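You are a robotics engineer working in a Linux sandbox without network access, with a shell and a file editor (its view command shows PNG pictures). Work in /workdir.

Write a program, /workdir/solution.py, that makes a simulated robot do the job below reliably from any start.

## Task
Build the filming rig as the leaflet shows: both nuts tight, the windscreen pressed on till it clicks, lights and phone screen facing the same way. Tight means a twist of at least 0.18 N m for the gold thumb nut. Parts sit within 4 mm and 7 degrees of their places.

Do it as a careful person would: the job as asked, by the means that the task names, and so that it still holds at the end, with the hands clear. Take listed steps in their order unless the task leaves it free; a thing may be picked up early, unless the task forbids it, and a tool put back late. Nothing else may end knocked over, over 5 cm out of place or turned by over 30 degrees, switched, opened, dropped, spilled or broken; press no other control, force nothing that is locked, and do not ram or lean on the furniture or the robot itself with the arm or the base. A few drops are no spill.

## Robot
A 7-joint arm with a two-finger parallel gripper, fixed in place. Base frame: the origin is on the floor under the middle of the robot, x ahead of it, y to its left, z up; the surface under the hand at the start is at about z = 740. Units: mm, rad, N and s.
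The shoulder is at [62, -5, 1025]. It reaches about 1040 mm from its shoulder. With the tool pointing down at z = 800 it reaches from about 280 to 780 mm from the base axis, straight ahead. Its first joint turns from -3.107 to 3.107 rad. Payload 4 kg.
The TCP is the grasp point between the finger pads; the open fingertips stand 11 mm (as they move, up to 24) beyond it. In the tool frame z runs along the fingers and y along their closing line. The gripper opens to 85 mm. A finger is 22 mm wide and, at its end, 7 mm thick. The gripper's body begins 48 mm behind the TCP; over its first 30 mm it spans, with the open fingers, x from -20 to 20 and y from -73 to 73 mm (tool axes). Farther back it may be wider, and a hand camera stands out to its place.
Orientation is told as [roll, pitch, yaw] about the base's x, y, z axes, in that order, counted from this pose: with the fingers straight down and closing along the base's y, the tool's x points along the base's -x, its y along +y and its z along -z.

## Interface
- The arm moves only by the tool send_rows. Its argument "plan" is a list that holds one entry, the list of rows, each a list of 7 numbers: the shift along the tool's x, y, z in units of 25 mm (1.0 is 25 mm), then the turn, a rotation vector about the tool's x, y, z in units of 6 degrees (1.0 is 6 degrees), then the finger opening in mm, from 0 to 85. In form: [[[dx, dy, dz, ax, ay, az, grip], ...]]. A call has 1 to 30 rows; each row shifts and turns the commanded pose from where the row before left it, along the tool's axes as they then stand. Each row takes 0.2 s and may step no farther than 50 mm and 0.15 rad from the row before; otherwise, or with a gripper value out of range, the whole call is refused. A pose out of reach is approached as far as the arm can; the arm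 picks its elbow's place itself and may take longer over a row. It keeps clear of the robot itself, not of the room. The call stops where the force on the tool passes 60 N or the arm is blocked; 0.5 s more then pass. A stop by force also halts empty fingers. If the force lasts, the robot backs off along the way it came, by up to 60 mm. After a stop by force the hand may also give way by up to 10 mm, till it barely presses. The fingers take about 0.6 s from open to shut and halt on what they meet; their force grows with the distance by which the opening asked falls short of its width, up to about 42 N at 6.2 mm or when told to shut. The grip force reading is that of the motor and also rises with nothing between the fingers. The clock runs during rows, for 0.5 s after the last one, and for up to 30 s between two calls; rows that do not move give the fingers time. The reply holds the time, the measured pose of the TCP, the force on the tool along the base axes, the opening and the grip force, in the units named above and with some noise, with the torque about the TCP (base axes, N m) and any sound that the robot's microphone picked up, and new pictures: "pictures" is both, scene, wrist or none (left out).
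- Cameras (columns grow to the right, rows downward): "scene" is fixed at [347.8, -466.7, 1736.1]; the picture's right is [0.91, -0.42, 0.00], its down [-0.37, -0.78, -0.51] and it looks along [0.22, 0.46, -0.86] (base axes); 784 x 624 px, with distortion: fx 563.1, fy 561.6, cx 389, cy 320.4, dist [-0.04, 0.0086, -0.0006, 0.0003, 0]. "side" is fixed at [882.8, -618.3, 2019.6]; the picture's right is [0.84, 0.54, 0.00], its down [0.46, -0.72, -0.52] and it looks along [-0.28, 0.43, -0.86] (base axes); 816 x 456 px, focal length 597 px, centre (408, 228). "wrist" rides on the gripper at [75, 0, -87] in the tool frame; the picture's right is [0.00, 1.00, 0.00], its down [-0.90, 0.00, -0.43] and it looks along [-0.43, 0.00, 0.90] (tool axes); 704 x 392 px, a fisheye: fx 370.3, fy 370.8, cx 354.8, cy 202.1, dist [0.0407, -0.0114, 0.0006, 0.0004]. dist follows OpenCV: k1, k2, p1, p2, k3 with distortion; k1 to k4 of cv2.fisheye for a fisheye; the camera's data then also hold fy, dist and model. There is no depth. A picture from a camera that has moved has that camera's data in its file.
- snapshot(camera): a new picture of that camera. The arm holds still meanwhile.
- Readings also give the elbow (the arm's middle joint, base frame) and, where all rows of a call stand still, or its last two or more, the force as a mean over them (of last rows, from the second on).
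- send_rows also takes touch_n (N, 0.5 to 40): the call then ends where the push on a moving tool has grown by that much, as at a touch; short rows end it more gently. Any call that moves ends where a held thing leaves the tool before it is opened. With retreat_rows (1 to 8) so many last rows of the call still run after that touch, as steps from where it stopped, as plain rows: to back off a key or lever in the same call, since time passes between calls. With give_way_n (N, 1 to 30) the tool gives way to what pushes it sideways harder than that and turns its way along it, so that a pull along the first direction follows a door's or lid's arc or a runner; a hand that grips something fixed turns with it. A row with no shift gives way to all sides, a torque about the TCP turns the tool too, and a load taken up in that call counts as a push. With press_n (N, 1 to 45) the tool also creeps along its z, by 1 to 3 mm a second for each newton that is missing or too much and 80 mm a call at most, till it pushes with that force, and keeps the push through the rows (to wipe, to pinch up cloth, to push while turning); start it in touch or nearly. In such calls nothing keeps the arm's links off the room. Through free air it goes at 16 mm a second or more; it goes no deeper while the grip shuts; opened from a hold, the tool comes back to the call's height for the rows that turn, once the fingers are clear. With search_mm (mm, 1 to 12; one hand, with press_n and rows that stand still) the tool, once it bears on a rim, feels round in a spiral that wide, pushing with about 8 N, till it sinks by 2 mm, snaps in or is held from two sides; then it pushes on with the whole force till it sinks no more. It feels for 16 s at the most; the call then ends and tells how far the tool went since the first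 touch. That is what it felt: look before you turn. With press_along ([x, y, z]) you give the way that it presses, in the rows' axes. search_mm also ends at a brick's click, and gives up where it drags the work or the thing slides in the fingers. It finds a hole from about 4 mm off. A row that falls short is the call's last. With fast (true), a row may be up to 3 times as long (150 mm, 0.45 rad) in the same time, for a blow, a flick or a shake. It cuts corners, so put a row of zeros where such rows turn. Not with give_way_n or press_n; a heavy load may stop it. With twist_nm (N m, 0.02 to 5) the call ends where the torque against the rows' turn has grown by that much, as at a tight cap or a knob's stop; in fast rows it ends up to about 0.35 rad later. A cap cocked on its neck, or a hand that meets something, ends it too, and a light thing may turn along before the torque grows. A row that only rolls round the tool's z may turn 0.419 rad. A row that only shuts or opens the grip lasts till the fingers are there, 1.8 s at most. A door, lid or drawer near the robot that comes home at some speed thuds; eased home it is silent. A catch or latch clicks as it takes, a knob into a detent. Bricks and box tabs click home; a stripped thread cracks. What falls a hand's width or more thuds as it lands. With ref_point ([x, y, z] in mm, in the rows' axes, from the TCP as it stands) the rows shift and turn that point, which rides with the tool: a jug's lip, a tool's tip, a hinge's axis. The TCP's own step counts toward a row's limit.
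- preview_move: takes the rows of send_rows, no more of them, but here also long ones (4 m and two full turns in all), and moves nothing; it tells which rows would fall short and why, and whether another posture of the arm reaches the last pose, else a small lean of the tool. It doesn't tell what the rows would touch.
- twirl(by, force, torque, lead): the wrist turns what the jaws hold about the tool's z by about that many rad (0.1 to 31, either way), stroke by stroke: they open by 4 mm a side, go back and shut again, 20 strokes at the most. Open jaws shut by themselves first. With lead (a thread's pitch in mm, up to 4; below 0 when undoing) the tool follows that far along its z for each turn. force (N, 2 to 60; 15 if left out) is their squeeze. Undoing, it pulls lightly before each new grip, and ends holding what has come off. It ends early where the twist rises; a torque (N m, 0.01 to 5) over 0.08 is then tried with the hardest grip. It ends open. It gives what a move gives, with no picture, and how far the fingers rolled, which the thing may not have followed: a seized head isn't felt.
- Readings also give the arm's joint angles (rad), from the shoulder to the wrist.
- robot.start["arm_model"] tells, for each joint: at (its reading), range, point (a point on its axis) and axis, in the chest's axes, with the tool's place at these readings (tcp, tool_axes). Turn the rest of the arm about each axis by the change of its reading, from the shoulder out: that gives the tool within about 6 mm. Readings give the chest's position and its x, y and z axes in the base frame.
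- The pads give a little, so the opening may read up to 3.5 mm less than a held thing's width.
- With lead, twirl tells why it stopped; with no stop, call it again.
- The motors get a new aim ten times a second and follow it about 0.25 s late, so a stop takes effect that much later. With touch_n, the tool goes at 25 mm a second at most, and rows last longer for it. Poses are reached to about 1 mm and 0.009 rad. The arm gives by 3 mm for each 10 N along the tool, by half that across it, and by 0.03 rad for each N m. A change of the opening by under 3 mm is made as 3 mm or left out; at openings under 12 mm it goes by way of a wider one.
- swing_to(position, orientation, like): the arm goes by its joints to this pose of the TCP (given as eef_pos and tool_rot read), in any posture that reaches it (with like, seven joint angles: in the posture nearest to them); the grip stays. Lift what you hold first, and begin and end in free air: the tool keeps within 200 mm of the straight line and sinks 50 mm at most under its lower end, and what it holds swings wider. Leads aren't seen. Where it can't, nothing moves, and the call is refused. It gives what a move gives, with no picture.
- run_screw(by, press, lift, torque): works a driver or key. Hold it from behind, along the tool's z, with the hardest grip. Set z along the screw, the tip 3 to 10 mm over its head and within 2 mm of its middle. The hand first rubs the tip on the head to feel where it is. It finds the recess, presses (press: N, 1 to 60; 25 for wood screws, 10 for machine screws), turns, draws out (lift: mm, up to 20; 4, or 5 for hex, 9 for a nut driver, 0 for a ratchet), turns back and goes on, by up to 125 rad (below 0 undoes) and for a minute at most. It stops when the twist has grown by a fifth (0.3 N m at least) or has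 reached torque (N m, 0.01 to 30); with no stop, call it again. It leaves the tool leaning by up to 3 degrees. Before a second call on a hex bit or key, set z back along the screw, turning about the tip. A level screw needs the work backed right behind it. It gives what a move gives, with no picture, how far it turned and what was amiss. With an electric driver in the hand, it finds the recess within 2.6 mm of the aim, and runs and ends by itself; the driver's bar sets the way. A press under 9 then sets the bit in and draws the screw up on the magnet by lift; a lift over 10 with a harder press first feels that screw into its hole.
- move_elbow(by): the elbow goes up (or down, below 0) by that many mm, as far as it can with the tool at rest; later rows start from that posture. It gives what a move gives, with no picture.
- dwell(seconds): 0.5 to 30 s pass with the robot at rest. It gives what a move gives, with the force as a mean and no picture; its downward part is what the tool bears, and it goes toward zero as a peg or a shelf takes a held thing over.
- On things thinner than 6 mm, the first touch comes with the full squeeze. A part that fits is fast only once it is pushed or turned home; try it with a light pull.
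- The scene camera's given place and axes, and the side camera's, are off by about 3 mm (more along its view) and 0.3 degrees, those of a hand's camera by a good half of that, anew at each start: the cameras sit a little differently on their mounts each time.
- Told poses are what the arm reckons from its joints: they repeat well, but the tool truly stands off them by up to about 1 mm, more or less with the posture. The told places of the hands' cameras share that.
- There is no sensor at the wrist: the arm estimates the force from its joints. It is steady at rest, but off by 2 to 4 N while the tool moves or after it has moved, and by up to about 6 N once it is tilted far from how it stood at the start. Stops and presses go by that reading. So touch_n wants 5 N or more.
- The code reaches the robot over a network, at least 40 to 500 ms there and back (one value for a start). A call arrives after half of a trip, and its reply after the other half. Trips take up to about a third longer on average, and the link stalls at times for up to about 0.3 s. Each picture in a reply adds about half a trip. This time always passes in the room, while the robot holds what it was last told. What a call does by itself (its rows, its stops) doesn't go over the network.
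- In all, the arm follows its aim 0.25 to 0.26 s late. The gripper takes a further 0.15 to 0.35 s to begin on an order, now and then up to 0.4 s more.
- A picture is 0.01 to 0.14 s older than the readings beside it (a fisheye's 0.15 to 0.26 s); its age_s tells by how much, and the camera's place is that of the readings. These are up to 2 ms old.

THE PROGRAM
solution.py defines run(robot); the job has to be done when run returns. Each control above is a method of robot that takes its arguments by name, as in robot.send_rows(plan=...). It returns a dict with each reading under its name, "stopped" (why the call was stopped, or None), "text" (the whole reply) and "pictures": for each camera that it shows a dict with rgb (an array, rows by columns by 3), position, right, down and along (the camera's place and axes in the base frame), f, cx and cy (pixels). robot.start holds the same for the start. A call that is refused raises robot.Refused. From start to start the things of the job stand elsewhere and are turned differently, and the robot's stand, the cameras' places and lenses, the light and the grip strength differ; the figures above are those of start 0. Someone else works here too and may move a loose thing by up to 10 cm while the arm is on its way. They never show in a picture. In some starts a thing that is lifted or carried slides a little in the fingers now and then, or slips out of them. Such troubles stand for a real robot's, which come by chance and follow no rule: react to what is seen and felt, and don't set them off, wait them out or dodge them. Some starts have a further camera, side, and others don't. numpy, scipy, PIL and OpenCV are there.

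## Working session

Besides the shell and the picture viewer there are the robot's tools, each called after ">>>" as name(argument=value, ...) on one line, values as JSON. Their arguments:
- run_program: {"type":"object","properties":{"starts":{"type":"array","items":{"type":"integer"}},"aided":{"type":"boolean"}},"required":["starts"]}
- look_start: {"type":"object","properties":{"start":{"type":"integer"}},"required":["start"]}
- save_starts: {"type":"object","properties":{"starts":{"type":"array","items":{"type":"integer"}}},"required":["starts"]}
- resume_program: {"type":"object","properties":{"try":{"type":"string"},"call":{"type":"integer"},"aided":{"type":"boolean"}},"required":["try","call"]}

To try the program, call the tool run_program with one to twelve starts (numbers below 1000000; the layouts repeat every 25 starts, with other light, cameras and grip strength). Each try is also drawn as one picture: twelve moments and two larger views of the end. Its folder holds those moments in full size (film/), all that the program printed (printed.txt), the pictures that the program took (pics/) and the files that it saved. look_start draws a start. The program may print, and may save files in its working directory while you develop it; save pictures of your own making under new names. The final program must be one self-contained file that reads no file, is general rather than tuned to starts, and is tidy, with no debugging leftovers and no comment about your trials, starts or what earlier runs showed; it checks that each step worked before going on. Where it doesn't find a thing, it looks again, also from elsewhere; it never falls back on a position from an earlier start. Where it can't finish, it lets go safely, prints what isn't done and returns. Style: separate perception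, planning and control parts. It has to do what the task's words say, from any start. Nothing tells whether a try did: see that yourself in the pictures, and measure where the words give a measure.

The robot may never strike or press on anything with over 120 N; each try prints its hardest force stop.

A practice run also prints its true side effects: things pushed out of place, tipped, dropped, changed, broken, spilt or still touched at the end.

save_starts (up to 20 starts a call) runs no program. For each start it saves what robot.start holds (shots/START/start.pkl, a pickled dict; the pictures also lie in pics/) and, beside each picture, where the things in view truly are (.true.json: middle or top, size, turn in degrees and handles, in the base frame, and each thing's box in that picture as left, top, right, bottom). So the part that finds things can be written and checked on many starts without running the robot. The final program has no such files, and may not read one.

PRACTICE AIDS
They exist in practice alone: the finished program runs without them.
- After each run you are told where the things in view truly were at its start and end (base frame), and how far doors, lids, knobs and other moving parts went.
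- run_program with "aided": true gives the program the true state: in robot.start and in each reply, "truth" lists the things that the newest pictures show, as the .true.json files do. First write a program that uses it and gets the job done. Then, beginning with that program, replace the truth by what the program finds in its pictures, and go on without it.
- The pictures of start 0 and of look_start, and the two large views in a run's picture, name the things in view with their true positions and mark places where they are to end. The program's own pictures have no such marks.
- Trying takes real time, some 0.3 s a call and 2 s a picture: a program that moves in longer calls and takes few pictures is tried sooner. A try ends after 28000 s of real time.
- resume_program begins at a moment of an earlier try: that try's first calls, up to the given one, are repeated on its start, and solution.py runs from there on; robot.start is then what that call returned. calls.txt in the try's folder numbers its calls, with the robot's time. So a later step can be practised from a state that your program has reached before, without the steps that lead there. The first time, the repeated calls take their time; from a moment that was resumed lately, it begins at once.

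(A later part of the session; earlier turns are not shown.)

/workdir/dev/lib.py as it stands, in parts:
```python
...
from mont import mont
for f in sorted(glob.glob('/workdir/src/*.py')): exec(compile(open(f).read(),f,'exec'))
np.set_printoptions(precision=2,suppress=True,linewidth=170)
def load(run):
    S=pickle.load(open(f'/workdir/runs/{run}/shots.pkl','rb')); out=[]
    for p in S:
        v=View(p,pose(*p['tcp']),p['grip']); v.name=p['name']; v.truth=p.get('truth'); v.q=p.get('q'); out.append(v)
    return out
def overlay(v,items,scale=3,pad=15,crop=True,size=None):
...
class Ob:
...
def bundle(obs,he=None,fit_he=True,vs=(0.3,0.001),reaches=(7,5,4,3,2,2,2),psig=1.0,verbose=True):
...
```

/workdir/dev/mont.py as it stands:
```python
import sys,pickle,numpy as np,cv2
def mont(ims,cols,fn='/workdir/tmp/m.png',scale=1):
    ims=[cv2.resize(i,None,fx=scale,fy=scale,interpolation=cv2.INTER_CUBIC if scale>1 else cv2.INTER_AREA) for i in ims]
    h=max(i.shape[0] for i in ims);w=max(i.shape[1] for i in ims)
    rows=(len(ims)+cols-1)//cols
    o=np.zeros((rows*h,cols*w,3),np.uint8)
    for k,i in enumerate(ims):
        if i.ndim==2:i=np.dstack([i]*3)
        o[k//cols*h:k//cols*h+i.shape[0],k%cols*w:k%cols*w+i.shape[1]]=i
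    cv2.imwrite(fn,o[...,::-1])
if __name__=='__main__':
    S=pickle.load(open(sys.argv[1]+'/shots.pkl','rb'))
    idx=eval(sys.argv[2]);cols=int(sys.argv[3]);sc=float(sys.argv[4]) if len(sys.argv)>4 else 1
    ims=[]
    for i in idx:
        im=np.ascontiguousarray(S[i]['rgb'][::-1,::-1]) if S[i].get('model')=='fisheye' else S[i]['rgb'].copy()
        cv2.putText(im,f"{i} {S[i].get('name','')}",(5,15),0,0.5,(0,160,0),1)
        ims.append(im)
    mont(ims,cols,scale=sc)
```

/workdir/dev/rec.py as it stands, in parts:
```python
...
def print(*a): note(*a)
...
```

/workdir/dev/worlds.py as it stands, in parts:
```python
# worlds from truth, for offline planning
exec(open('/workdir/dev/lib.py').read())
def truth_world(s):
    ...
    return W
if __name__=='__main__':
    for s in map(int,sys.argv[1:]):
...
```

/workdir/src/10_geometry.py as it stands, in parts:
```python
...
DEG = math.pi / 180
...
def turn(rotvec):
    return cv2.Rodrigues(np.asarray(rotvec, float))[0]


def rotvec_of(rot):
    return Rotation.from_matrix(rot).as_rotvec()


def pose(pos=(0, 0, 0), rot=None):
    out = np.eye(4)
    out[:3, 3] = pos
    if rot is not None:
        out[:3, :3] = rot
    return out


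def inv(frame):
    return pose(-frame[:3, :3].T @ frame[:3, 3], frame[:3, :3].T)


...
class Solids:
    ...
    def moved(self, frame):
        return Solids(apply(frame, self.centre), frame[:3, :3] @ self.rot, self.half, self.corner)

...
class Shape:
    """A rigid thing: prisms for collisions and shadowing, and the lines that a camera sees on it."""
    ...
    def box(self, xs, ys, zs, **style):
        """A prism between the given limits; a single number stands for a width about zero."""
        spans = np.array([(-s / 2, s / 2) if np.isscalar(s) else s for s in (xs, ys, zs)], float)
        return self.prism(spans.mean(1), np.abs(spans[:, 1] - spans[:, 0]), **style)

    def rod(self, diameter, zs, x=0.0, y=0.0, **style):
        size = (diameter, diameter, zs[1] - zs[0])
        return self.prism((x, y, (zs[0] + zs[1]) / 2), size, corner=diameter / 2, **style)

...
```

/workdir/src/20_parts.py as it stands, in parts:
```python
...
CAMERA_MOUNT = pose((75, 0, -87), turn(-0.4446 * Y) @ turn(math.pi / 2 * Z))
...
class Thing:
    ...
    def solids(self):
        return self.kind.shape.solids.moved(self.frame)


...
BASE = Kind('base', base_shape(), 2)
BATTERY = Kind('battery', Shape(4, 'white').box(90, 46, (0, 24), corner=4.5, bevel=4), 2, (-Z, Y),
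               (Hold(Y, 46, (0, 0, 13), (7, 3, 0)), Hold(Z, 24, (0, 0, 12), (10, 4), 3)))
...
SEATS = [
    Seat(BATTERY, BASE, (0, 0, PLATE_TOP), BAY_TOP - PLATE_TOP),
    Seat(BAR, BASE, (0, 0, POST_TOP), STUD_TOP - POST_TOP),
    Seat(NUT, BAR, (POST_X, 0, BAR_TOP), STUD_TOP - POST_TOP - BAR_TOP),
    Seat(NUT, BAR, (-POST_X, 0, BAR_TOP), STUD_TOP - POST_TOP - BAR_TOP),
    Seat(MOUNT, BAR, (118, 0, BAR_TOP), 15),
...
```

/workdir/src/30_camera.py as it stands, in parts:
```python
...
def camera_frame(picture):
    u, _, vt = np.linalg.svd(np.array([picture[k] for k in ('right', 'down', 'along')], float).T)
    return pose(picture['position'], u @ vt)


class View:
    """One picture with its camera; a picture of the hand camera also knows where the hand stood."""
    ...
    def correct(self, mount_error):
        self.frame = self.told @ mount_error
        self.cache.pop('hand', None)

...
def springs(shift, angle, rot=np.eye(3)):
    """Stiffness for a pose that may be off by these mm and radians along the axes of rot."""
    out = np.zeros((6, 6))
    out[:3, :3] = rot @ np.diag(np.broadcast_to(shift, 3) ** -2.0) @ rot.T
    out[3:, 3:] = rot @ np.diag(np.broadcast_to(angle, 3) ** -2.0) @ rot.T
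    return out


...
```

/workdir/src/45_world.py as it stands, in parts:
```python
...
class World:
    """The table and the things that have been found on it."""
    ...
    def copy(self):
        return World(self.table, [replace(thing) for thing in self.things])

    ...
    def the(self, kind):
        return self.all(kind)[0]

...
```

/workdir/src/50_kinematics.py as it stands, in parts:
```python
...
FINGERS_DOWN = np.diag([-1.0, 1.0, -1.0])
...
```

View /workdir/runs/011_start8/film.png

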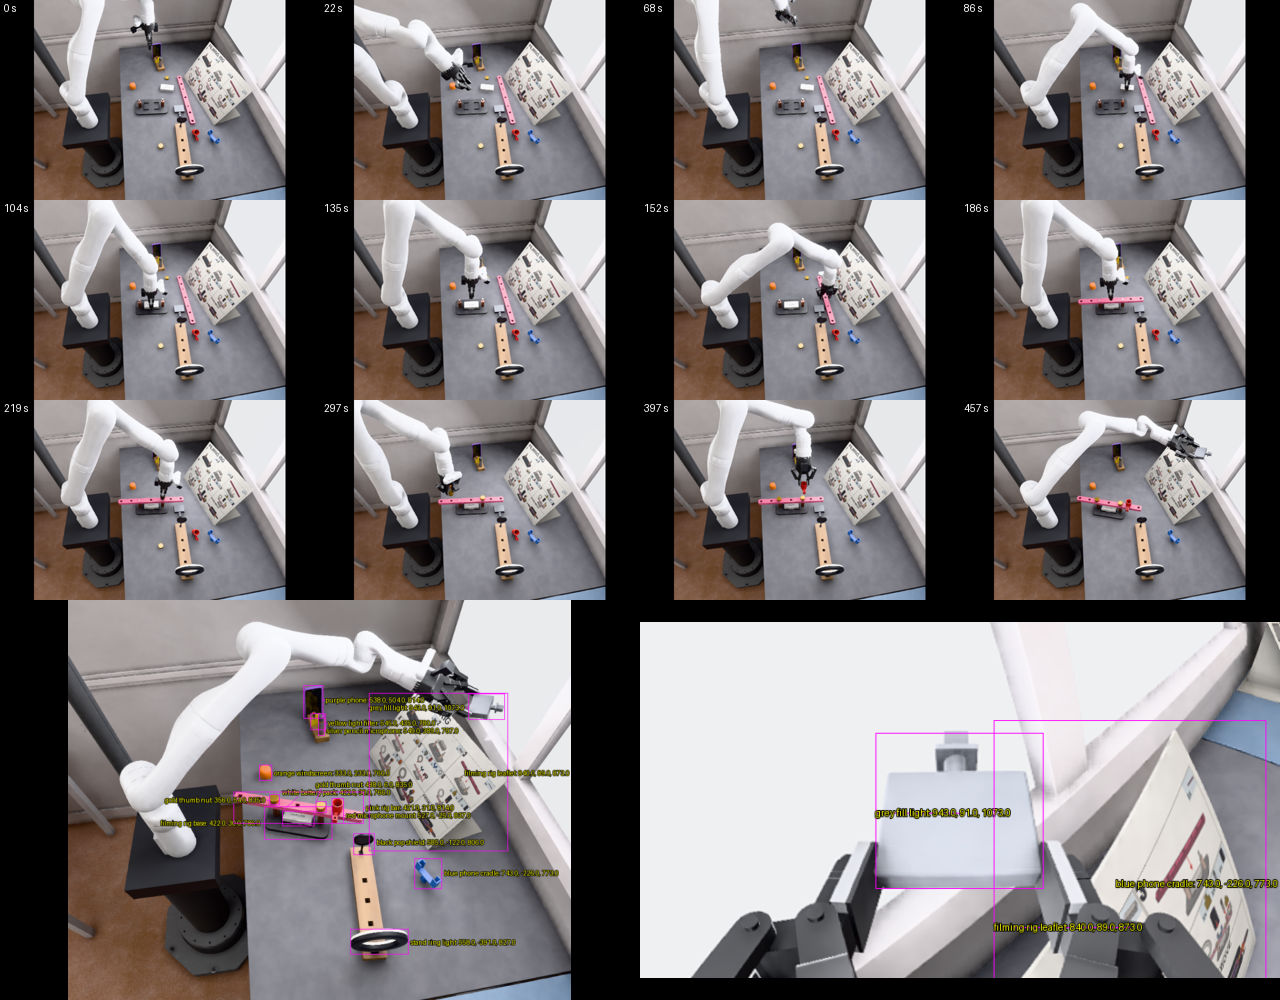

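```bash
cd /workdir; cat > dev/calls.py <<'E'
import sys,pickle,numpy as np
np.set_printoptions(precision=2,suppress=True,linewidth=200)
L=pickle.load(open(f'/workdir/runs/{sys.argv[1]}/log.pkl','rb'))['log']
known=('time','eef_pos','tool_rot','ft_force','ft_torque','grip_width','grip_force','joint angles','elbow','chest position','chest axes','mean force')
for spec in sys.argv[2:]:
    a,_,b=spec.partition('-')
    for i in range(int(a),min(int(b or a)+1,len(L))):
        n,k,r=L[i]
        o={x:(np.round(y,2).tolist() if not isinstance(y,str) else y) for x,y in k.items() if x not in('plan','position','orientation','press_along')}
        if 'plan' in k: n='rows%d'%len(k['plan'][0])
        if isinstance(r,str): print(i,n,o,r); continue
        if 'eef_pos' not in r: print(i,n,o,r['text'][:300]); continue
        o.pop('like',0)
        print(i,n,' '.join(f'{x}={y}' for x,y in o.items()),'t',r['time'],r['eef_pos'],'F',r.get('mean force',r['ft_force']),'T',r['ft_torque'],'w',r['grip_width'],'q',np.array(r['joint angles']),' | '.join(l for l in r['text'].split('\n') if l.split(':')[0] not in known and not l.startswith('pic'))[:400])
E
python3 dev/calls.py 011_start8 9-12 86-90 113 137-159
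```

```text
9 rows3  t 23.7 [417.6, -30.5, 1056.0] F [1.67, 0.68, 1.02] T [-0.03, 0.41, -0.22] w 85.2 q [-0.07 -0.22  0.01  2.15  0.    0.68  0.  ] joints allow a turn about the tool's z of: [0.524, -4.538]
10 rows2 pictures=wrist t 25.1 [417.6, -30.5, 1056.0] F [1.7, 0.66, 0.99] T [-0.05, 0.43, -0.22] w 85.2 q [-0.07 -0.22  0.01  2.15  0.    0.68  0.  ] joints allow a turn about the tool's z of: [0.524, -4.538]
11 swing_to {'like': [-0.61, -0.22, 0.0, 2.15, 0.0, 0.67, -0.0]} it found no way there; nothing moved
12 swing_to  t 28.9 [602.0, -228.9, 1107.3] F [1.2, -0.1, 1.3] T [-0.1, 0.47, -0.18] w 85.2 q [-0.4   0.33  0.01  1.38 -0.01  0.96  0.02] 
86 rows9  t 217.6 [509.9, 42.3, 868.1] F [0.18, 0.45, -0.01] T [-0.18, 0.08, 0.01] w 27.2 q [ 0.08  0.57  0.01  1.7  -0.03  0.93 -0.37] joints allow a turn about the tool's z of: [3.665, -4.363]
87 rows3  t 219.1 [510.0, 42.3, 868.1] F [0.39, -0.9, 0.6] T [0.28, 0.13, -0.17] w 27.2 q [ 0.09  0.58  0.01  1.69 -0.03  0.94 -0.38] joints allow a turn about the tool's z of: [3.665, -4.363]
88 rows6 touch_n=10 t 221.1 [509.6, 42.2, 863.7] F [-1.0, -0.3, 0.3] T [0.12, 0.31, 0.03] w 27.2 q [ 0.09  0.58  0.01  1.69 -0.03  0.93 -0.38] joints allow a turn about the tool's z of: [3.665, -4.363] | stopped in row 5: the force on the tool changed by as much as was asked; the commanded pose now lies on the row's line, as far along as the tool got
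89 twirl by=31 force=20 torque=0.3 lead=1.25 t 265.9 [509.3, 42.1, 867.0] F [0.63, 0.44, 2.13] T [0.05, 0.22, 0.15] w 0.0 q [ 0.21  0.57  0.18  1.7  -0.13  0.93 -0.5 ] fingers rolled: 7.138 | strokes: 4 | stopped: the grip shut on nothing
90 rows3  t 267.8 [509.3, 42.1, 866.9] F [-0.51, -1.02, -0.17] T [0.23, -0.16, 0.06] w 36.0 q [ 0.21  0.57  0.18  1.7  -0.13  0.94 -0.5 ] joints allow a turn about the tool's z of: [3.491, -4.712]
113 twirl by=31 force=20 torque=0.3 lead=1.25 t 355.4 [367.3, 57.8, 867.3] F [2.19, 0.56, 1.17] T [-0.16, 0.44, -0.23] w 0.0 q [ 1.07  0.45  1.13  2.24 -0.56  0.74 -1.26] fingers rolled: 7.679 | strokes: 4 | stopped: the grip shut on nothing
137 rows8 touch_n=10 t 408.6 [555.8, 44.5, 870.8] F [0.6, -1.2, 7.8] T [0.25, 0.62, -0.03] w 32.0 q [0.32 0.71 0.02 1.49 0.39 1.12 0.98] joints allow a turn about the tool's z of: [5.236, -2.443]
138 rows8 press_n=25 t 411.1 [557.5, 44.4, 868.4] F [-1.51, -1.76, 21.92] T [0.1, 0.73, 0.07] w 32.4 q [0.32 0.72 0.02 1.48 0.39 1.12 0.97] joints allow a turn about the tool's z of: [5.236, -2.443]
139 rows4  t 412.8 [557.2, 44.4, 868.5] F [3.43, -2.58, 13.11] T [0.16, 0.44, -0.08] w 32.4 q [0.32 0.72 0.02 1.49 0.39 1.11 0.97] joints allow a turn about the tool's z of: [5.236, -2.443]
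140 rows3  t 415.6 [557.0, 44.8, 869.5] F [2.2, -1.8, 0.63] T [0.48, 0.53, -0.26] w 40.4 q [0.32 0.71 0.02 1.49 0.39 1.11 0.96] joints allow a turn about the tool's z of: [5.236, -2.443]
141 rows4  t 417.5 [556.6, 64.4, 908.8] F [3.4, -2.3, -1.2] T [0.15, 0.42, -0.24] w 40.4 q [0.35 0.68 0.01 1.41 0.37 1.24 0.98] joints allow a turn about the tool's z of: [5.061, -2.443]
142 rows2 pictures=wrist t 418.8 [556.6, 64.1, 908.4] F [3.46, -2.35, -1.08] T [0.16, 0.42, -0.26] w 40.4 q [0.35 0.68 0.01 1.41 0.37 1.24 0.98] joints allow a turn about the tool's z of: [5.061, -2.443]
143 rows3  t 421.2 [556.6, 64.1, 908.5] F [3.5, -2.37, -1.07] T [0.17, 0.43, -0.26] w 78.4 q [0.35 0.68 0.01 1.41 0.37 1.24 0.98] joints allow a turn about the tool's z of: [5.061, -2.443]
144 swing_to  t 424.6 [772.4, 330.0, 930.2] F [-0.3, 1.0, -1.7] T [-0.04, 0.0, -0.32] w 78.4 q [ 0.38  0.83 -0.    1.2  -0.27  0.45  0.98] 
145 swing_to  t 427.9 [941.4, 310.6, 1079.8] F [2.5, 0.5, 1.7] T [0.06, 0.38, -0.1] w 78.4 q [ 0.43  0.98  0.03  1.   -0.92 -0.32  0.96] 
146 swing_to  t 431.4 [899.9, 112.3, 1048.8] F [5.9, -1.1, 0.7] T [-0.06, 0.26, -0.29] w 78.4 q [ 0.46  1.12 -0.03  0.79 -1.58 -1.13  1.  ] 
147 swing_to  t 434.8 [655.6, 75.7, 908.3] F [5.7, -3.1, 0.9] T [0.31, 0.33, -0.76] w 78.4 q [ 0.49  1.27 -0.06  0.58 -2.22 -1.91  1.  ] 
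148 rows3  t 436.3 [655.6, 75.7, 831.1] F [6.1, -2.6, 2.4] T [0.52, 0.45, -0.52] w 78.4 q [ 0.49  1.39 -0.08  0.56 -2.22 -1.85  0.91] joints allow a turn about the tool's z of: [4.189, -2.094]
149 rows2 pictures=wrist t 437.7 [655.6, 75.7, 831.4] F [5.67, -2.07, 1.84] T [0.41, 0.46, -0.48] w 78.4 q [ 0.49  1.39 -0.08  0.57 -2.23 -1.85  0.91] joints allow a turn about the tool's z of: [4.189, -2.094]
150 rows3  t 439.5 [610.1, 79.3, 786.6] F [6.0, -2.9, 2.4] T [0.43, 0.39, -0.54] w 78.4 q [ 0.52  1.34 -0.09  0.84 -2.28 -1.73  0.71] joints allow a turn about the tool's z of: [4.014, -2.443]
151 rows2 pictures=wrist t 440.8 [610.3, 79.1, 786.6] F [5.99, -2.87, 2.23] T [0.38, 0.39, -0.53] w 78.4 q [ 0.51  1.35 -0.09  0.83 -2.28 -1.73  0.71] joints allow a turn about the tool's z of: [4.014, -2.443]
152 rows1  t 442.3 [609.4, 73.4, 783.8] F [5.8, -1.9, 1.7] T [0.38, 0.37, -0.72] w 78.4 q [ 0.5   1.35 -0.09  0.84 -2.28 -1.72  0.7 ] joints allow a turn about the tool's z of: [4.014, -2.443]
153 rows6 touch_n=14 t 445.1 [606.5, 35.0, 761.4] F [3.6, -0.5, 2.4] T [0.24, 0.11, -0.37] w 78.4 q [ 0.45  1.34 -0.09  0.95 -2.26 -1.64  0.66] joints allow a turn about the tool's z of: [4.014, -2.443]
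154 rows1  t 446.2 [605.3, 35.6, 761.3] F [4.6, -1.0, 1.4] T [0.15, 0.44, -0.42] w 78.4 q [ 0.45  1.34 -0.09  0.95 -2.26 -1.63  0.65] joints allow a turn about the tool's z of: [4.014, -2.443]
155 rows3  t 448.4 [605.3, 35.6, 761.4] F [4.68, -0.96, 1.45] T [0.14, 0.43, -0.36] w 62.0 q [ 0.45  1.34 -0.09  0.95 -2.26 -1.63  0.65] joints allow a turn about the tool's z of: [4.014, -2.443]
156 rows5  t 450.3 [605.6, 35.9, 789.1] F [5.0, -2.8, -3.0] T [0.02, 0.41, -0.67] w 62.0 q [ 0.45  1.29 -0.09  0.97 -2.26 -1.66  0.67] joints allow a turn about the tool's z of: [4.014, -2.443]
157 rows6  t 452.7 [605.2, 35.6, 961.0] F [5.3, -1.6, 0.2] T [0.21, 0.43, -0.53] w 62.0 q [ 0.45  1.03 -0.09  0.97 -2.24 -1.83  0.87] joints allow a turn about the tool's z of: [4.363, -2.269] | heard: thud
158 swing_to  t 456.4 [902.6, 119.9, 1071.4] F [4.3, -3.8, 1.5] T [0.21, 0.2, 0.05] w 62.0 q [ 0.44  1.   -0.    0.93 -1.6  -0.95  0.96] 
159 swing_to {'like': [0.39, 0.97, 0.0, 0.89, -0.91, -0.1, 1.02]} it found no way there; nothing moved
```

```bash
cd /workdir; export OMP_NUM_THREADS=1 OPENBLAS_NUM_THREADS=1; cat > dev/replay.py <<'E'
# replay(run, own=True) -> runs the try's own solution.py (or the present src) on its recorded replies
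import pickle,glob,sys,cv2,numpy as np
sys.path.insert(0,'/workdir/dev')
def full_log(run):
    D=pickle.load(open(f'/workdir/runs/{run}/log.pkl','rb')); L=D['log']
    for cam in ('wrist','scene','side'):
        need=[r['pictures'][cam] for n,k,r in L if not isinstance(r,str) and cam in r['pictures']]
        files=sorted(glob.glob(f'/workdir/runs/{run}/pics/*_{cam}.png'),key=lambda f:int(f.split('/')[-1].split('_')[0]))
        if len(files)!=len(need): print('pics',cam,len(files),len(need))
        for p,f in zip(need[::-1],files[::-1]): p['rgb']=np.ascontiguousarray(cv2.imread(f)[...,::-1])
    return D
class Player:
    class Refused(Exception): pass
    def __init__(s,L,upto): s.L=L;s.i=0;s.start=L[0][2];s.upto=upto
    def __getattr__(s,name):
        def call(**k):
            s.i+=1
            if s.i>=len(s.L) or s.i>s.upto: raise KeyboardInterrupt
            n,k0,r=s.L[s.i]
            if n!=name or set(k)!=set(k0): print('DIVERGED at',s.i,name,n); raise KeyboardInterrupt
            if isinstance(r,str): raise s.Refused(r)
            return r
        return call
def program(run,own=True):
    G={'__name__':'sol'}; import types; m=types.ModuleType('sol'); sys.modules['sol']=m; G=m.__dict__
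    if own: exec(compile(open(f'/workdir/runs/{run}/solution.py').read(),f'/workdir/runs/{run}/solution.py','exec'),G)
    else:
        for f in sorted(glob.glob('/workdir/src/*.py'))+['/workdir/dev/rec.py']: exec(compile(open(f).read(),f,'exec'),G)
        G['STOP']=99
    return G
def replay(run,G,seat=None,upto=1e9,echo=True):
    import base64
    D=full_log(run); P=Player(D['log'],upto); G['STATE']=D['state0']; G['DEV']['echo']=True
    if not echo: G['_print']=lambda *a:None
    if seat is not None:
        n,s=D['states'][seat]; G['STATE']=base64.b64encode(pickle.dumps(s)); P.i=n; P.start=D['log'][n][2]; G['DEV']['log']+=[None]*n
    G['run'](P); return G['DEV']['worker']
E
cat > tmp/a.py <<'E'
import sys; sys.path.insert(0,'/workdir/dev')
from replay import *
G=program('011_start8')
def aft(r,a,*goals,**k):
    if k.get('speed',235)<=60: print(len(G['DEV']['log'])-1,k,'cmd',G['b0'],'err',G['delta'](goals[-1],a.tool))
def bef(a,*goals,**k): G['b0']=goals[-1][:3,3]-a.tool[:3,3]
G['hook'](G['Arm'],'move',aft,bef)
replay('011_start8',G,0,echo=False)
E
python3 tmp/a.py | head -32;  python3 dev/calls.py 011_start8 38 77-79
```

```text
25 {'speed': 60, 'touch_n': 14} cmd [  0.46  -0.27 -45.07] err [-0.16 -0.13  0.57] [ 0.06 -0.14  0.04]
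28 {'speed': 50} cmd [ 0.  0. 28.] err [ 0.4 -0.2 -0.1] [0. 0. 0.]
35 {'speed': 30, 'settle': 2} cmd [-0.02 -0.15 -5.35] err [0.27 0.46 1.71] [-0.16 -0.21  0.02]
36 {'speed': 30, 'settle': 2} cmd [-0.27 -0.46 -1.71] err [ 0.57 -0.14  1.31] [ 0.08 -0.06  0.02]
37 {'speed': 20, 'touch_n': 10} cmd [ -0.57   0.14 -10.31] err [ 0.67 -0.14  6.51] [-0.06 -0.33  0.02]
40 {'speed': 30, 'settle': 2} cmd [-0.55 -0.19  4.52] err [ 0.55  0.19 -4.62] [-0.01 -0.06  0.  ]
53 {'speed': 60, 'touch_n': 14} cmd [ -0.62  -0.12 -45.47] err [-1.18 -0.28 -0.73] [ 0.04  0.1  -0.13]
56 {'speed': 50} cmd [ 0.  0. 28.] err [-0.1 -0.6  0.3] [0. 0. 0.]
62 {'speed': 30, 'settle': 2} cmd [ 0.31  0.06 -4.99] err [-0.11 -0.03  0.05] [ 0.19 -0.11  0.09]
63 {'speed': 30, 'settle': 2} cmd [ 0.11  0.03 -0.05] err [-0.11  0.07  0.05] [ 0.19 -0.11  0.09]
64 {'speed': 20, 'touch_n': 10} cmd [  0.11  -0.07 -31.05] err [ 0.69 -0.03  2.85] [-0.14  0.03 -0.03]
66 {'speed': 30, 'settle': 2} cmd [-0.49 -0.14  6.89] err [ 0.29  0.14 -6.99] [0. 0. 0.]
77 {'speed': 60, 'touch_n': 14} cmd [ -0.87  -0.11 -45.05] err [-0.73 -0.29 -0.55] [0.07 0.27 0.  ]
80 {'speed': 50} cmd [ 0.  0. 28.] err [0.  0.  0.3] [0. 0. 0.]
86 {'speed': 30, 'settle': 2} cmd [ 1.7  -0.3  -5.26] err [-0.16 -0.14 -0.48] [ 0.25 -0.44  0.13]
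87 {'speed': 30, 'settle': 2} cmd [0.16 0.14 0.48] err [-0.06 -0.14 -0.48] [-0.11  0.1   0.16]
88 {'speed': 20, 'touch_n': 10} cmd [  0.06   0.14 -14.52] err [-0.46 -0.24 10.12] [-0.06  0.27 -0.36]
100 {'speed': 60, 'touch_n': 14} cmd [  0.75   0.28 -44.72] err [0.05 0.22 0.32] [-0.19  0.11  0.17]
103 {'speed': 50} cmd [ 0.  0. 28.] err [ 0.2 -0.2  0.4] [0. 0. 0.]
110 {'speed': 30, 'settle': 2} cmd [-0.21 -0.2  -4.38] err [0.29 0.15 0.51] [ 0.07 -0.12  0.11]
111 {'speed': 30, 'settle': 2} cmd [-0.29 -0.15 -0.51] err [0.39 0.15 0.61] [ 0.07 -0.12  0.11]
112 {'speed': 20, 'touch_n': 10} cmd [ -0.39  -0.15 -15.61] err [-0.51  0.55  9.91] [ 0.07 -0.12  0.23]
125 {'speed': 60, 'touch_n': 14} cmd [ -0.7    8.01 -43.91] err [ 0.8   1.29 -0.09] [ 0.07  0.   -0.02]
128 {'speed': 50} cmd [ 0.  0. 28.] err [ 0.   0.1 -0.2] [-0.   -0.    0.11]
135 {'speed': 30, 'settle': 2} cmd [ 0.09  0.72 -5.  ] err [0.23 0.4  0.46] [-0.18 -0.2  -0.12]
136 {'speed': 30, 'settle': 2} cmd [-0.23 -0.4  -0.46] err [ 0.33  0.2  -0.44] [-0.19  0.27 -0.14]
137 {'speed': 20, 'touch_n': 10} cmd [ -0.33  -0.2  -19.56] err [-0.27 -0.1   2.86] [ 0.13 -0.02  0.37]
139 {'speed': 30, 'settle': 2} cmd [-0.65  0.91  6.12] err [ 0.35 -0.91 -6.02] [-0.03 -0.37 -0.08]
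153 {'speed': 60, 'touch_n': 14} cmd [ -3.39 -38.23 -22.51] err [ 0.49 -0.17  0.11] [-0.05  0.01 -0.23]
156 {'speed': 50} cmd [ 0.  0. 28.] err [ 0.3  0.3 -0.3] [-0.   -0.03 -0.01]
38 rows3 press_n=15 search_mm=3 t 121.2 [439.4, 49.8, 788.7] F [0.34, 0.66, 6.81] T [-0.3, 0.17, -0.15] w 46.0 q [ 0.12  0.61 -0.01  2.    0.    0.59 -0.23] joints allow a turn about the tool's z of: [3.84, -4.363] | the tool went since the first touch: [0.7, -0.2, -2.8] | stopped in row 3: it sank and bears again, or is held from two sides; the commanded pose is now the measured one
77 rows6 touch_n=14 t 200.6 [578.1, 280.3, 772.6] F [0.5, 0.1, 1.8] T [-0.02, 0.22, 0.0] w 44.5 q [ 0.5   0.94  0.01  1.28 -0.01  0.93 -0.7 ] joints allow a turn about the tool's z of: [2.967, -4.363]
78 rows1  t 201.7 [579.2, 280.3, 774.2] F [0.4, -0.3, 0.7] T [0.02, 0.14, -0.04] w 44.5 q [ 0.51  0.94  0.02  1.28 -0.01  0.93 -0.71] joints allow a turn about the tool's z of: [2.967, -4.363]
79 rows3  t 203.7 [579.1, 281.0, 774.1] F [-0.06, -0.74, -0.24] T [0.22, 0.16, -0.01] w 27.2 q [ 0.51  0.94  0.02  1.28 -0.01  0.93 -0.71] joints allow a turn about the tool's z of: [2.967, -4.363]
```

```bash
cd /workdir; export OMP_NUM_THREADS=1 OPENBLAS_NUM_THREADS=1; cat > dev/cmdpose.py <<'E'
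exec(open('/workdir/dev/lib.py').read())
L=pickle.load(open(f'/workdir/runs/{sys.argv[1]}/log.pkl','rb'))['log']
C=None
for i,(n,k,r) in enumerate(L):
    if isinstance(r,str): continue
    M=pose(r['eef_pos'],Rotation.from_euler('xyz',r['tool_rot']).as_matrix()@FINGERS_DOWN); C0=C
    if n=='swing_to': C=pose(k['position'],Rotation.from_euler('xyz',k['orientation']).as_matrix()@FINGERS_DOWN)
    elif n=='send_rows' and not r['stopped'] and 'press_n' not in k and C is not None:
        for w in k['plan'][0]: C=C@pose(np.array(w[:3])*25,turn(np.array(w[3:6])*6*DEG))
    else: C=None
    if C is not None and int(sys.argv[2])<=i<=int(sys.argv[3]): print(i,n[:5],len(k.get('plan',[[]])[0]),'moved',(C-C0)[:3,3].round(1) if C0 is not None else '','err',M[:3,3]-C[:3,3],rotvec_of(M[:3,:3]@C[:3,:3].T)/DEG)
E
python3 dev/cmdpose.py 011_start8 18 87
```

```text
18 send_ 3 moved [0. 0. 0.] err [-0.21 -0.13 -0.17] [-0.05 -0.09  0.01]
19 swing 0 moved [  60.7 -259.6   -0.2] err [-0.18 -0.06  0.1 ] [ 0.3   0.03 -0.09]
20 send_ 8 moved [   0.3   -1.2 -237. ] err [ 0.14  0.32 -0.32] [-0.14 -0.03 -0.06]
21 send_ 2 moved [0. 0. 0.] err [0.04 0.32 0.38] [-0.07 -0.17 -0.06]
22 send_ 3 moved [ 11.8  44.  -45.2] err [ 0.62  0.12 -0.13] [-0.02 -0.27 -0.22]
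23 send_ 2 moved [0. 0. 0.] err [ 0.22 -0.08 -0.13] [-0.02 -0.27 -0.16]
24 send_ 1 moved [ 0.6 -0.2 -4.5] err [-0.27  0.38 -0.12] [ 0.13 -0.25 -0.13]
25 send_ 6 moved [  0.3  -0.4 -45.1] err [-0.24  0.41  0.45] [ 0.19 -0.39 -0.1 ]
26 send_ 1 moved [ 0.2  0.1 -0.6] err [-0.2   0.15 -0.28] [-0.21  0.14 -0.12]
27 send_ 3 moved [0. 0. 0.] err [-0.    0.25  0.22] [-0.14 -0.   -0.  ]
28 send_ 5 moved [ 0.  -0.1 28. ] err [0.4  0.12 0.12] [-0.14 -0.   -0.  ]
29 send_ 4 moved [  0.   -0.2 100.8] err [-0.    0.46  0.06] [-0.1   0.11 -0.06]
30 swing 0 moved [-129.1 -179.3    0.1] err [-0.55 -0.62 -0.16] [-0.09  0.25 -0.07]
31 send_ 2 moved [  0.8   0.7 -59.8] err [-0.27 -0.12  0.17] [-0.22  0.04 -0.26]
32 send_ 2 moved [0. 0. 0.] err [-0.17 -0.02 -0.33] [-0.21  0.1  -0.26]
33 send_ 3 moved [  3.5  43.9 -44.8] err [-0.45  0.51 -0.06] [ 0.13 -0.04  0.16]
34 send_ 2 moved [0. 0. 0.] err [-0.15  0.01 -0.06] [0.14 0.07 0.16]
35 send_ 4 moved [-0.  -0.2 -5.3] err [0.17 0.37 1.69] [-0.03 -0.16  0.16]
36 send_ 3 moved [-0.3 -0.5 -1.7] err [0.75 0.27 2.99] [ 0.05 -0.22  0.18]
46 swing 0 moved  err [-0.04 -0.17 -0.05] [0.07 0.15 0.05]
47 swing 0 moved [114.4  16.   -7.4] err [ 0.15 -0.21 -0.11] [-0.16  0.25 -0.12]
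48 send_ 1 moved [ -0.    0.3 -29.9] err [ 0.07  0.3  -0.13] [ 0.08 -0.08 -0.24]
49 send_ 2 moved [0. 0. 0.] err [ 0.07  0.3  -0.23] [ 0.08 -0.08 -0.24]
50 send_ 3 moved [-45.1  -1.  -45. ] err [-0.17  0.37  0.12] [ 0.15  0.03 -0.06]
51 send_ 2 moved [0. 0. 0.] err [-0.07  0.37 -0.28] [ 0.15  0.14 -0.06]
52 send_ 1 moved [ 0.1 -0.2 -4.8] err [0.44 0.48 0.14] [ 0.02 -0.27  0.2 ]
53 send_ 6 moved [ -0.8  -0.1 -45.5] err [-0.52  0.22 -0.59] [ 0.05 -0.18  0.07]
54 send_ 1 moved [1.2 0.3 0.7] err [ 0.1   0.66 -0.11] [ 0.09 -0.2  -0.07]
55 send_ 3 moved [0. 0. 0.] err [-0.    0.76 -0.21] [ 0.09 -0.08 -0.07]
56 send_ 5 moved [ 0.  0. 28.] err [-0.14  0.11  0.09] [ 0.09 -0.08 -0.07]
57 send_ 4 moved [  0.2   0.2 115.8] err [-0.01  0.44 -0.3 ] [ 0.09 -0.08 -0.07]
58 swing 0 moved [-232.   -80.2    0.1] err [-0.32 -0.04 -0.09] [ 0.13 -0.06  0.25]
59 send_ 2 moved [0. 0. 0.] err [-0.12 -0.04 -0.09] [ 0.13 -0.06  0.25]
60 send_ 3 moved [  4.6  44.6 -44.7] err [-0.38  0.56 -0.75] [-0.2  -0.03 -0.13]
61 send_ 2 moved [0. 0. 0.] err [-0.38  0.06 -0.05] [-0.09 -0.04 -0.13]
62 send_ 4 moved [ 0.3  0.1 -5. ] err [-0.39 -0.01 -0.06] [ 0.06 -0.13 -0.01]
63 send_ 3 moved [ 0.1  0.  -0. ] err [-0.5   0.07 -0.01] [ 0.25 -0.24  0.07]
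64 send_ 12 moved [ -0.   -0.2 -31. ] err [0.32 0.2  2.84] [ 0.11 -0.21  0.04]
71 swing 0 moved  err [-0.06  0.06 -0.4 ] [0.14 0.09 0.06]
72 send_ 1 moved [  0.1  -0.1 -10.4] err [-0.13  0.05 -0.55] [-0.14  0.16  0.11]
73 send_ 2 moved [0. 0. 0.] err [-0.23 -0.35 -0.25] [-0.14  0.16  0.11]
74 send_ 3 moved [ 10.1  44.1 -45.3] err [-0.5   0.21 -0.19] [-0.11 -0.26  0.12]
75 send_ 2 moved [0. 0. 0.] err [-0.6   0.01  0.01] [-0.05 -0.27  0.12]
76 send_ 1 moved [ 0.3 -0.2 -5.3] err [0.28 0.02 0.07] [ 0.16 -0.1  -0.03]
77 send_ 6 moved [ -0.9  -0.2 -45. ] err [-0.38 -0.14 -0.49] [ 0.23  0.17 -0.03]
78 send_ 1 moved [0.7 0.3 0.6] err [-0.01 -0.42  0.56] [-0.22 -0.03 -0.03]
79 send_ 3 moved [0. 0. 0.] err [-0.11  0.28  0.46] [-0.22 -0.03 -0.03]
80 send_ 5 moved [ 0.  -0.1 28. ] err [-0.12  0.39  0.76] [-0.22 -0.03 -0.03]
81 send_ 4 moved [  0.1  -0.4 115.9] err [-0.28  0.03  0.62] [-0.22 -0.03 -0.03]
82 swing 0 moved [ -57.1 -194.6    0.8] err [-0.    0.51  0.16] [0.03 0.27 0.13]
83 send_ 2 moved [0. 0. 0.] err [-0.2   0.51 -0.04] [-0.02  0.29  0.13]
84 send_ 3 moved [-13.4 -42.9 -45. ] err [-0.36 -0.27  0.13] [-0.05  0.21 -0.07]
85 send_ 2 moved [0. 0. 0.] err [-0.36  0.13  0.53] [-0.16  0.24  0.04]
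86 send_ 9 moved [ 1.7 -0.3 -5.3] err [-0.58 -0.09 -0.02] [ 0.08 -0.2   0.14]
87 send_ 3 moved [0.2 0.1 0.5] err [-0.64 -0.23 -0.5 ] [-0.03 -0.1   0.3 ]
```

```bash
cd /workdir; export OMP_NUM_THREADS=1 OPENBLAS_NUM_THREADS=1; cat > dev/pics.py <<'E'
# pics.py RUN COLS SCALE CALL[:x0,y0,x1,y1]...
import sys; sys.path.insert(0,'/workdir/dev')
from replay import *; from mont import mont
L=full_log(sys.argv[1])['log']; ims=[]
for a in sys.argv[4:]:
    i,_,c=a.partition(':'); im=np.ascontiguousarray(L[int(i)][2]['pictures']['wrist']['rgb'])
    if c: x0,y0,x1,y1=map(int,c.split(',')); im=im[y0:y1,x0:x1].copy()
    cv2.putText(im,i,(3,12),0,.4,(0,160,0),1); ims.append(im)
mont(ims,int(sys.argv[2]),scale=float(sys.argv[3]))
E
python3 dev/calls.py 011_start8 34-41 | cut -c1-150; c=:150,20,560,330; python3 dev/pics.py 011_start8 3 1.3 32$c 34$c 42$c 85$c 91$c 142$c
```

```text
34 rows2 pictures=wrist t 98.7 [438.1, 50.2, 799.4] F [1.72, -0.55, -0.78] T [0.15, 0.34, 0.01] w 46.0 q [ 0.12  0.56 -0.01  2.05  0.01  0.53 -0.23] j
35 rows4  t 100.8 [438.4, 50.4, 795.8] F [-0.57, 0.66, 3.69] T [-0.09, 0.15, 0.01] w 46.0 q [ 0.13  0.57 -0.    2.05  0.02  0.53 -0.25] joints allow a
36 rows3  t 102.3 [438.7, 49.8, 795.4] F [-0.57, 0.72, 6.33] T [0.07, 0.02, 0.0] w 46.0 q [ 0.12  0.58 -0.01  2.04  0.01  0.53 -0.24] joints allow a t
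37 rows4 touch_n=10 t 104.2 [438.8, 49.8, 791.6] F [-0.1, 0.7, -2.8] T [0.03, -0.02, -0.12] w 46.0 q [ 0.13  0.58 -0.    2.05  0.02  0.51 -0.25] joint
38 rows3 press_n=15 search_mm=3 t 121.2 [439.4, 49.8, 788.7] F [0.34, 0.66, 6.81] T [-0.3, 0.17, -0.15] w 46.0 q [ 0.12  0.61 -0.01  2.    0.    0.59 
39 rows8 press_n=25 t 123.8 [439.4, 49.8, 788.7] F [-5.1, -0.53, 21.55] T [-0.08, 0.3, 0.06] w 46.0 q [ 0.12  0.61 -0.01  2.    0.    0.59 -0.23] join
40 rows4  t 125.6 [439.4, 49.8, 788.6] F [-2.03, -0.58, 13.99] T [0.04, 0.39, 0.2] w 46.0 q [ 0.12  0.61 -0.01  2.    0.    0.58 -0.23] joints allow a
41 rows3  t 128.3 [439.4, 49.8, 788.6] F [-0.27, 0.19, -0.29] T [-0.16, 0.17, 0.01] w 54.3 q [ 0.12  0.61 -0.01  2.    0.    0.58 -0.23] joints allow Traceback (most recent call last):
  File "/workdir/dev/pics.py", line 6, in <module>
    i,_,c=a.partition(':'); im=np.ascontiguousarray(L[int(i)][2]['pictures']['wrist']['rgb'])
                                                    ~~~~~~~~~~~~~~~~~~~~~~~~^^^^^^^^^
KeyError: 'wrist'
```

View /workdir/tmp/m.png

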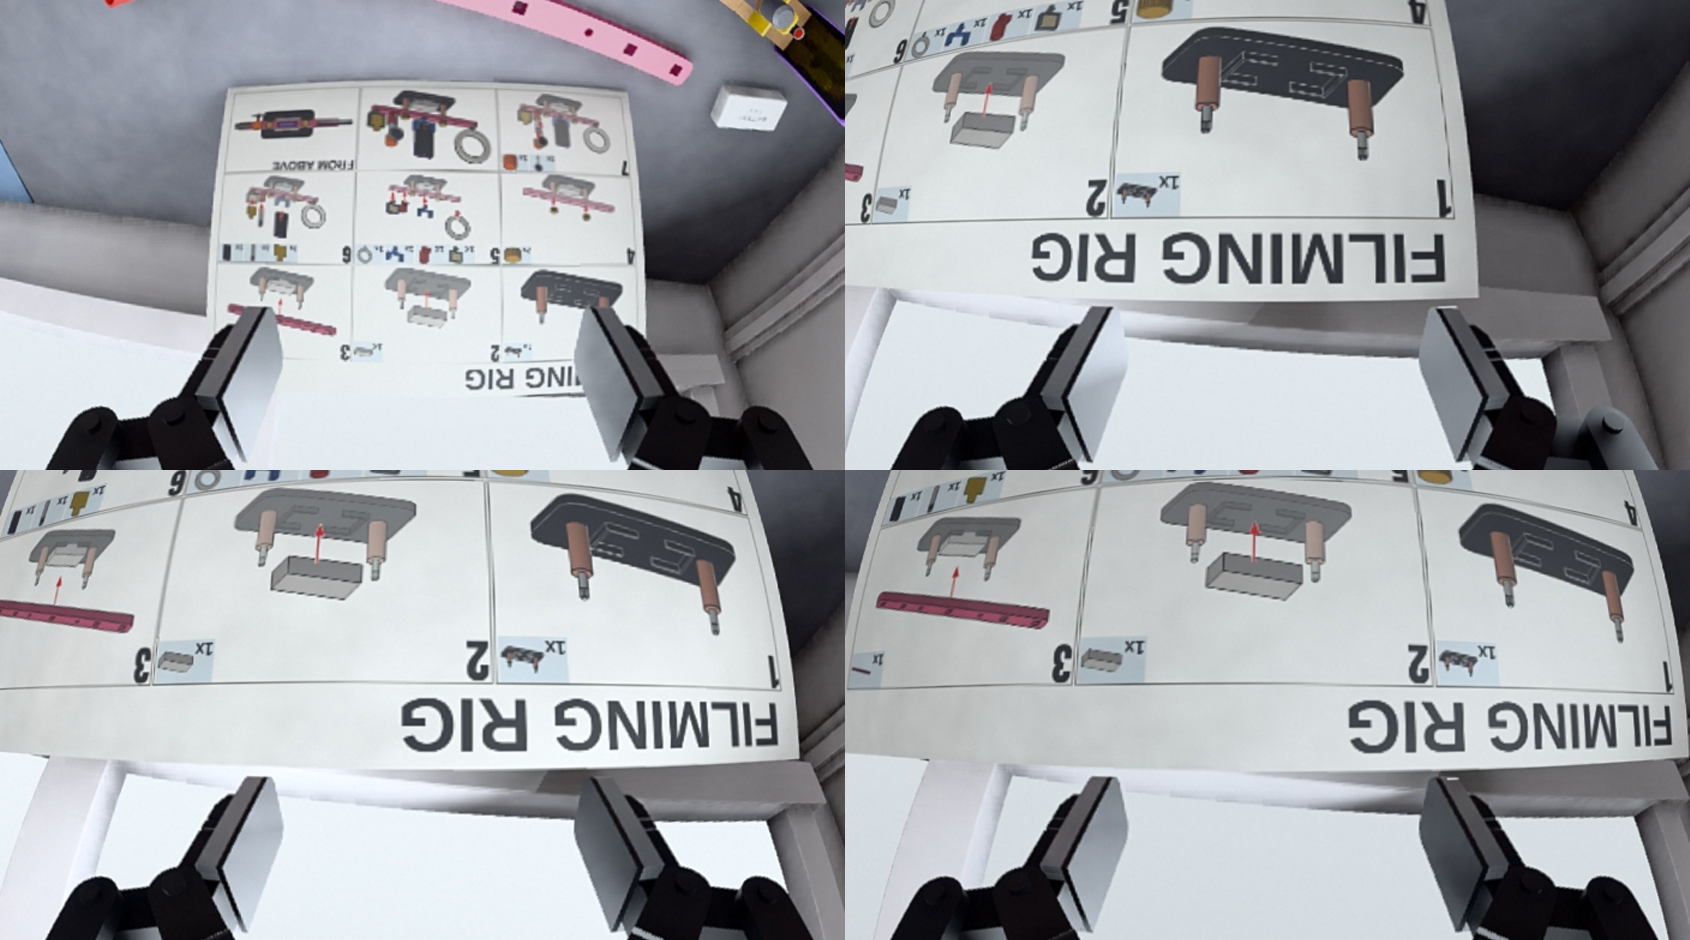

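```bash
cd /workdir; c=:150,20,560,392; python3 dev/pics.py 011_start8 3 1.2 32$c 34$c 43$c 85$c 92$c 142$c
```

```text
(no output)
```

View /workdir/tmp/m.png

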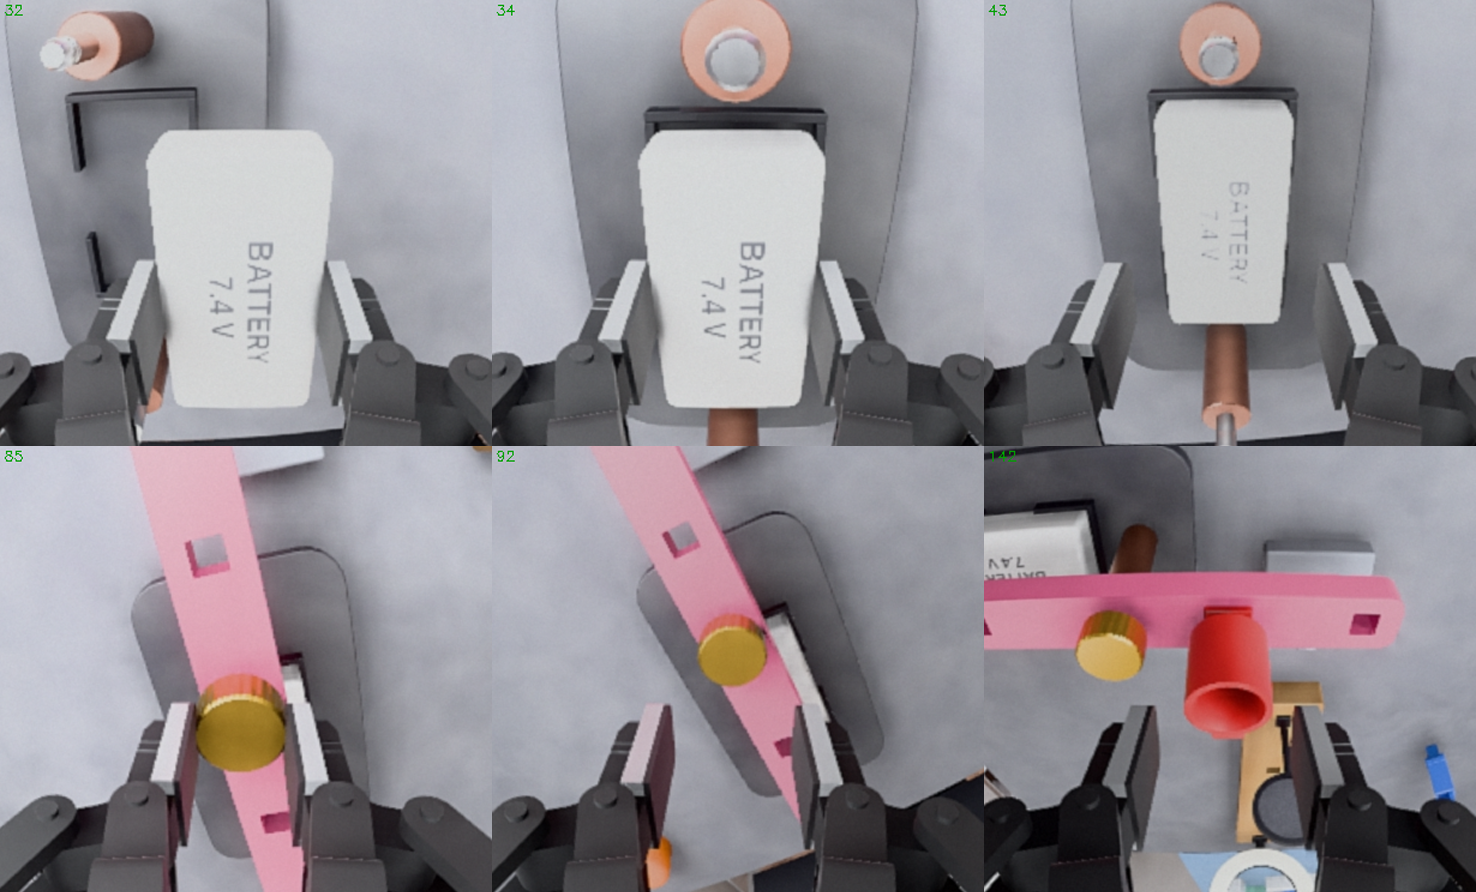

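```bash
cd /workdir; export OMP_NUM_THREADS=1 OPENBLAS_NUM_THREADS=1; cat >> dev/lib.py <<'E'
from replay import full_log
KINDS={k.name:k for k in list(globals().values()) if isinstance(k,Kind)}
class Try:
    def __init__(s,run): s.D=full_log(run); s.L=s.D['log']
    def world(s,seat):
        st=s.D['states'][seat][1]; return World(st['table'],[Thing(KINDS[n],f,None if i is None else SEATS[i]) for n,f,i in st['things']])
    def view(s,i,load=None):
        r=s.L[i][2];p=r['pictures']['wrist'];v=View(p,camera_frame(p)@inv(CAMERA_MOUNT),r['grip_width'],load);v.correct(s.D['states']['end'][1]['mount']);v.truth=r.get('truth');return v
    def he(s): M=s.D['states']['end'][1]['mount']; return np.r_[M[:3,3],rotvec_of(M[:3,:3])]
E
cat > tmp/a.py <<'E'
exec(open('/workdir/dev/lib.py').read())
T=Try('011_start8');W=T.world(1);B=W.the(BASE).frame
ld=BATTERY.shape.solids.moved(pose((0,0,29),np.diag([1,-1,-1.])))
V=[T.view(32,ld),T.view(34,ld),T.view(43,BATTERY.shape.solids.moved(pose((0,0,79),np.diag([1,-1,-1.]))))]+[T.view(i) for i in (1,7,10,15,21,23,49)]
def base(pt=14,bt=22,po=66,st=91,bx=46,bw=3,by=24,bg=16,L=200,Wd=110,pd=20,sd=8,px=70,td=6,s1=86):
    shape = Shape(3, 'grey').box(L, Wd, (0, pt), corner=20, bevel=1)
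    for side in (1, -1):
        shape.rod(pd, (pt, po), x=side * px, bevel=0.5, colour='copper', weight=2)
        shape.rod(sd, (po, s1), x=side * px).rod(td,(s1,st),x=side*px)
        shape.box((side * bx, side * (bx+bw)), 2*(by+bw), (pt, bt))
        for flank in (1, -1):
            shape.box((side * bg, side * (bx+bw)), (flank * by, flank * (by+bw)), (pt, bt))
    return shape
o=Ob(base,B,V,'*',springs((5,5,1),(.002,.002,.1)));print(T.he()); bundle([o],T.he(),False,reaches=(3,3,2,2,2))
mont([overlay(v,[(o.shape,o.T)],3,crop=False)[500:,600:1500] for v in V[:2]],2)
E
python3 tmp/a.py
```

```text
[ 1.3   0.21 -0.67 -0.    0.   -0.  ]
he [ 1.3   0.21 -0.67] [-0.13  0.03 -0.14] sig [0. 0. 0.] [0. 0. 0.] view rms [0.08 0.15 0.1  0.02 0.02 0.02]
base [438.37  49.52 742.42] [ 0.02  0.08 -5.8 ] score [0.83 0.8  0.86 0.74 0.66 0.64 0.76 0.86 0.87 0.79]
     pt=11.11, bt=19.12, po=63.31, st=89.04, bx=45.63, bw=2.83, by=23.87, bg=16.22, L=199.89, Wd=110.35, pd=19.72, sd=8.07, px=69.92, td=5.92, s1=85.95?
```

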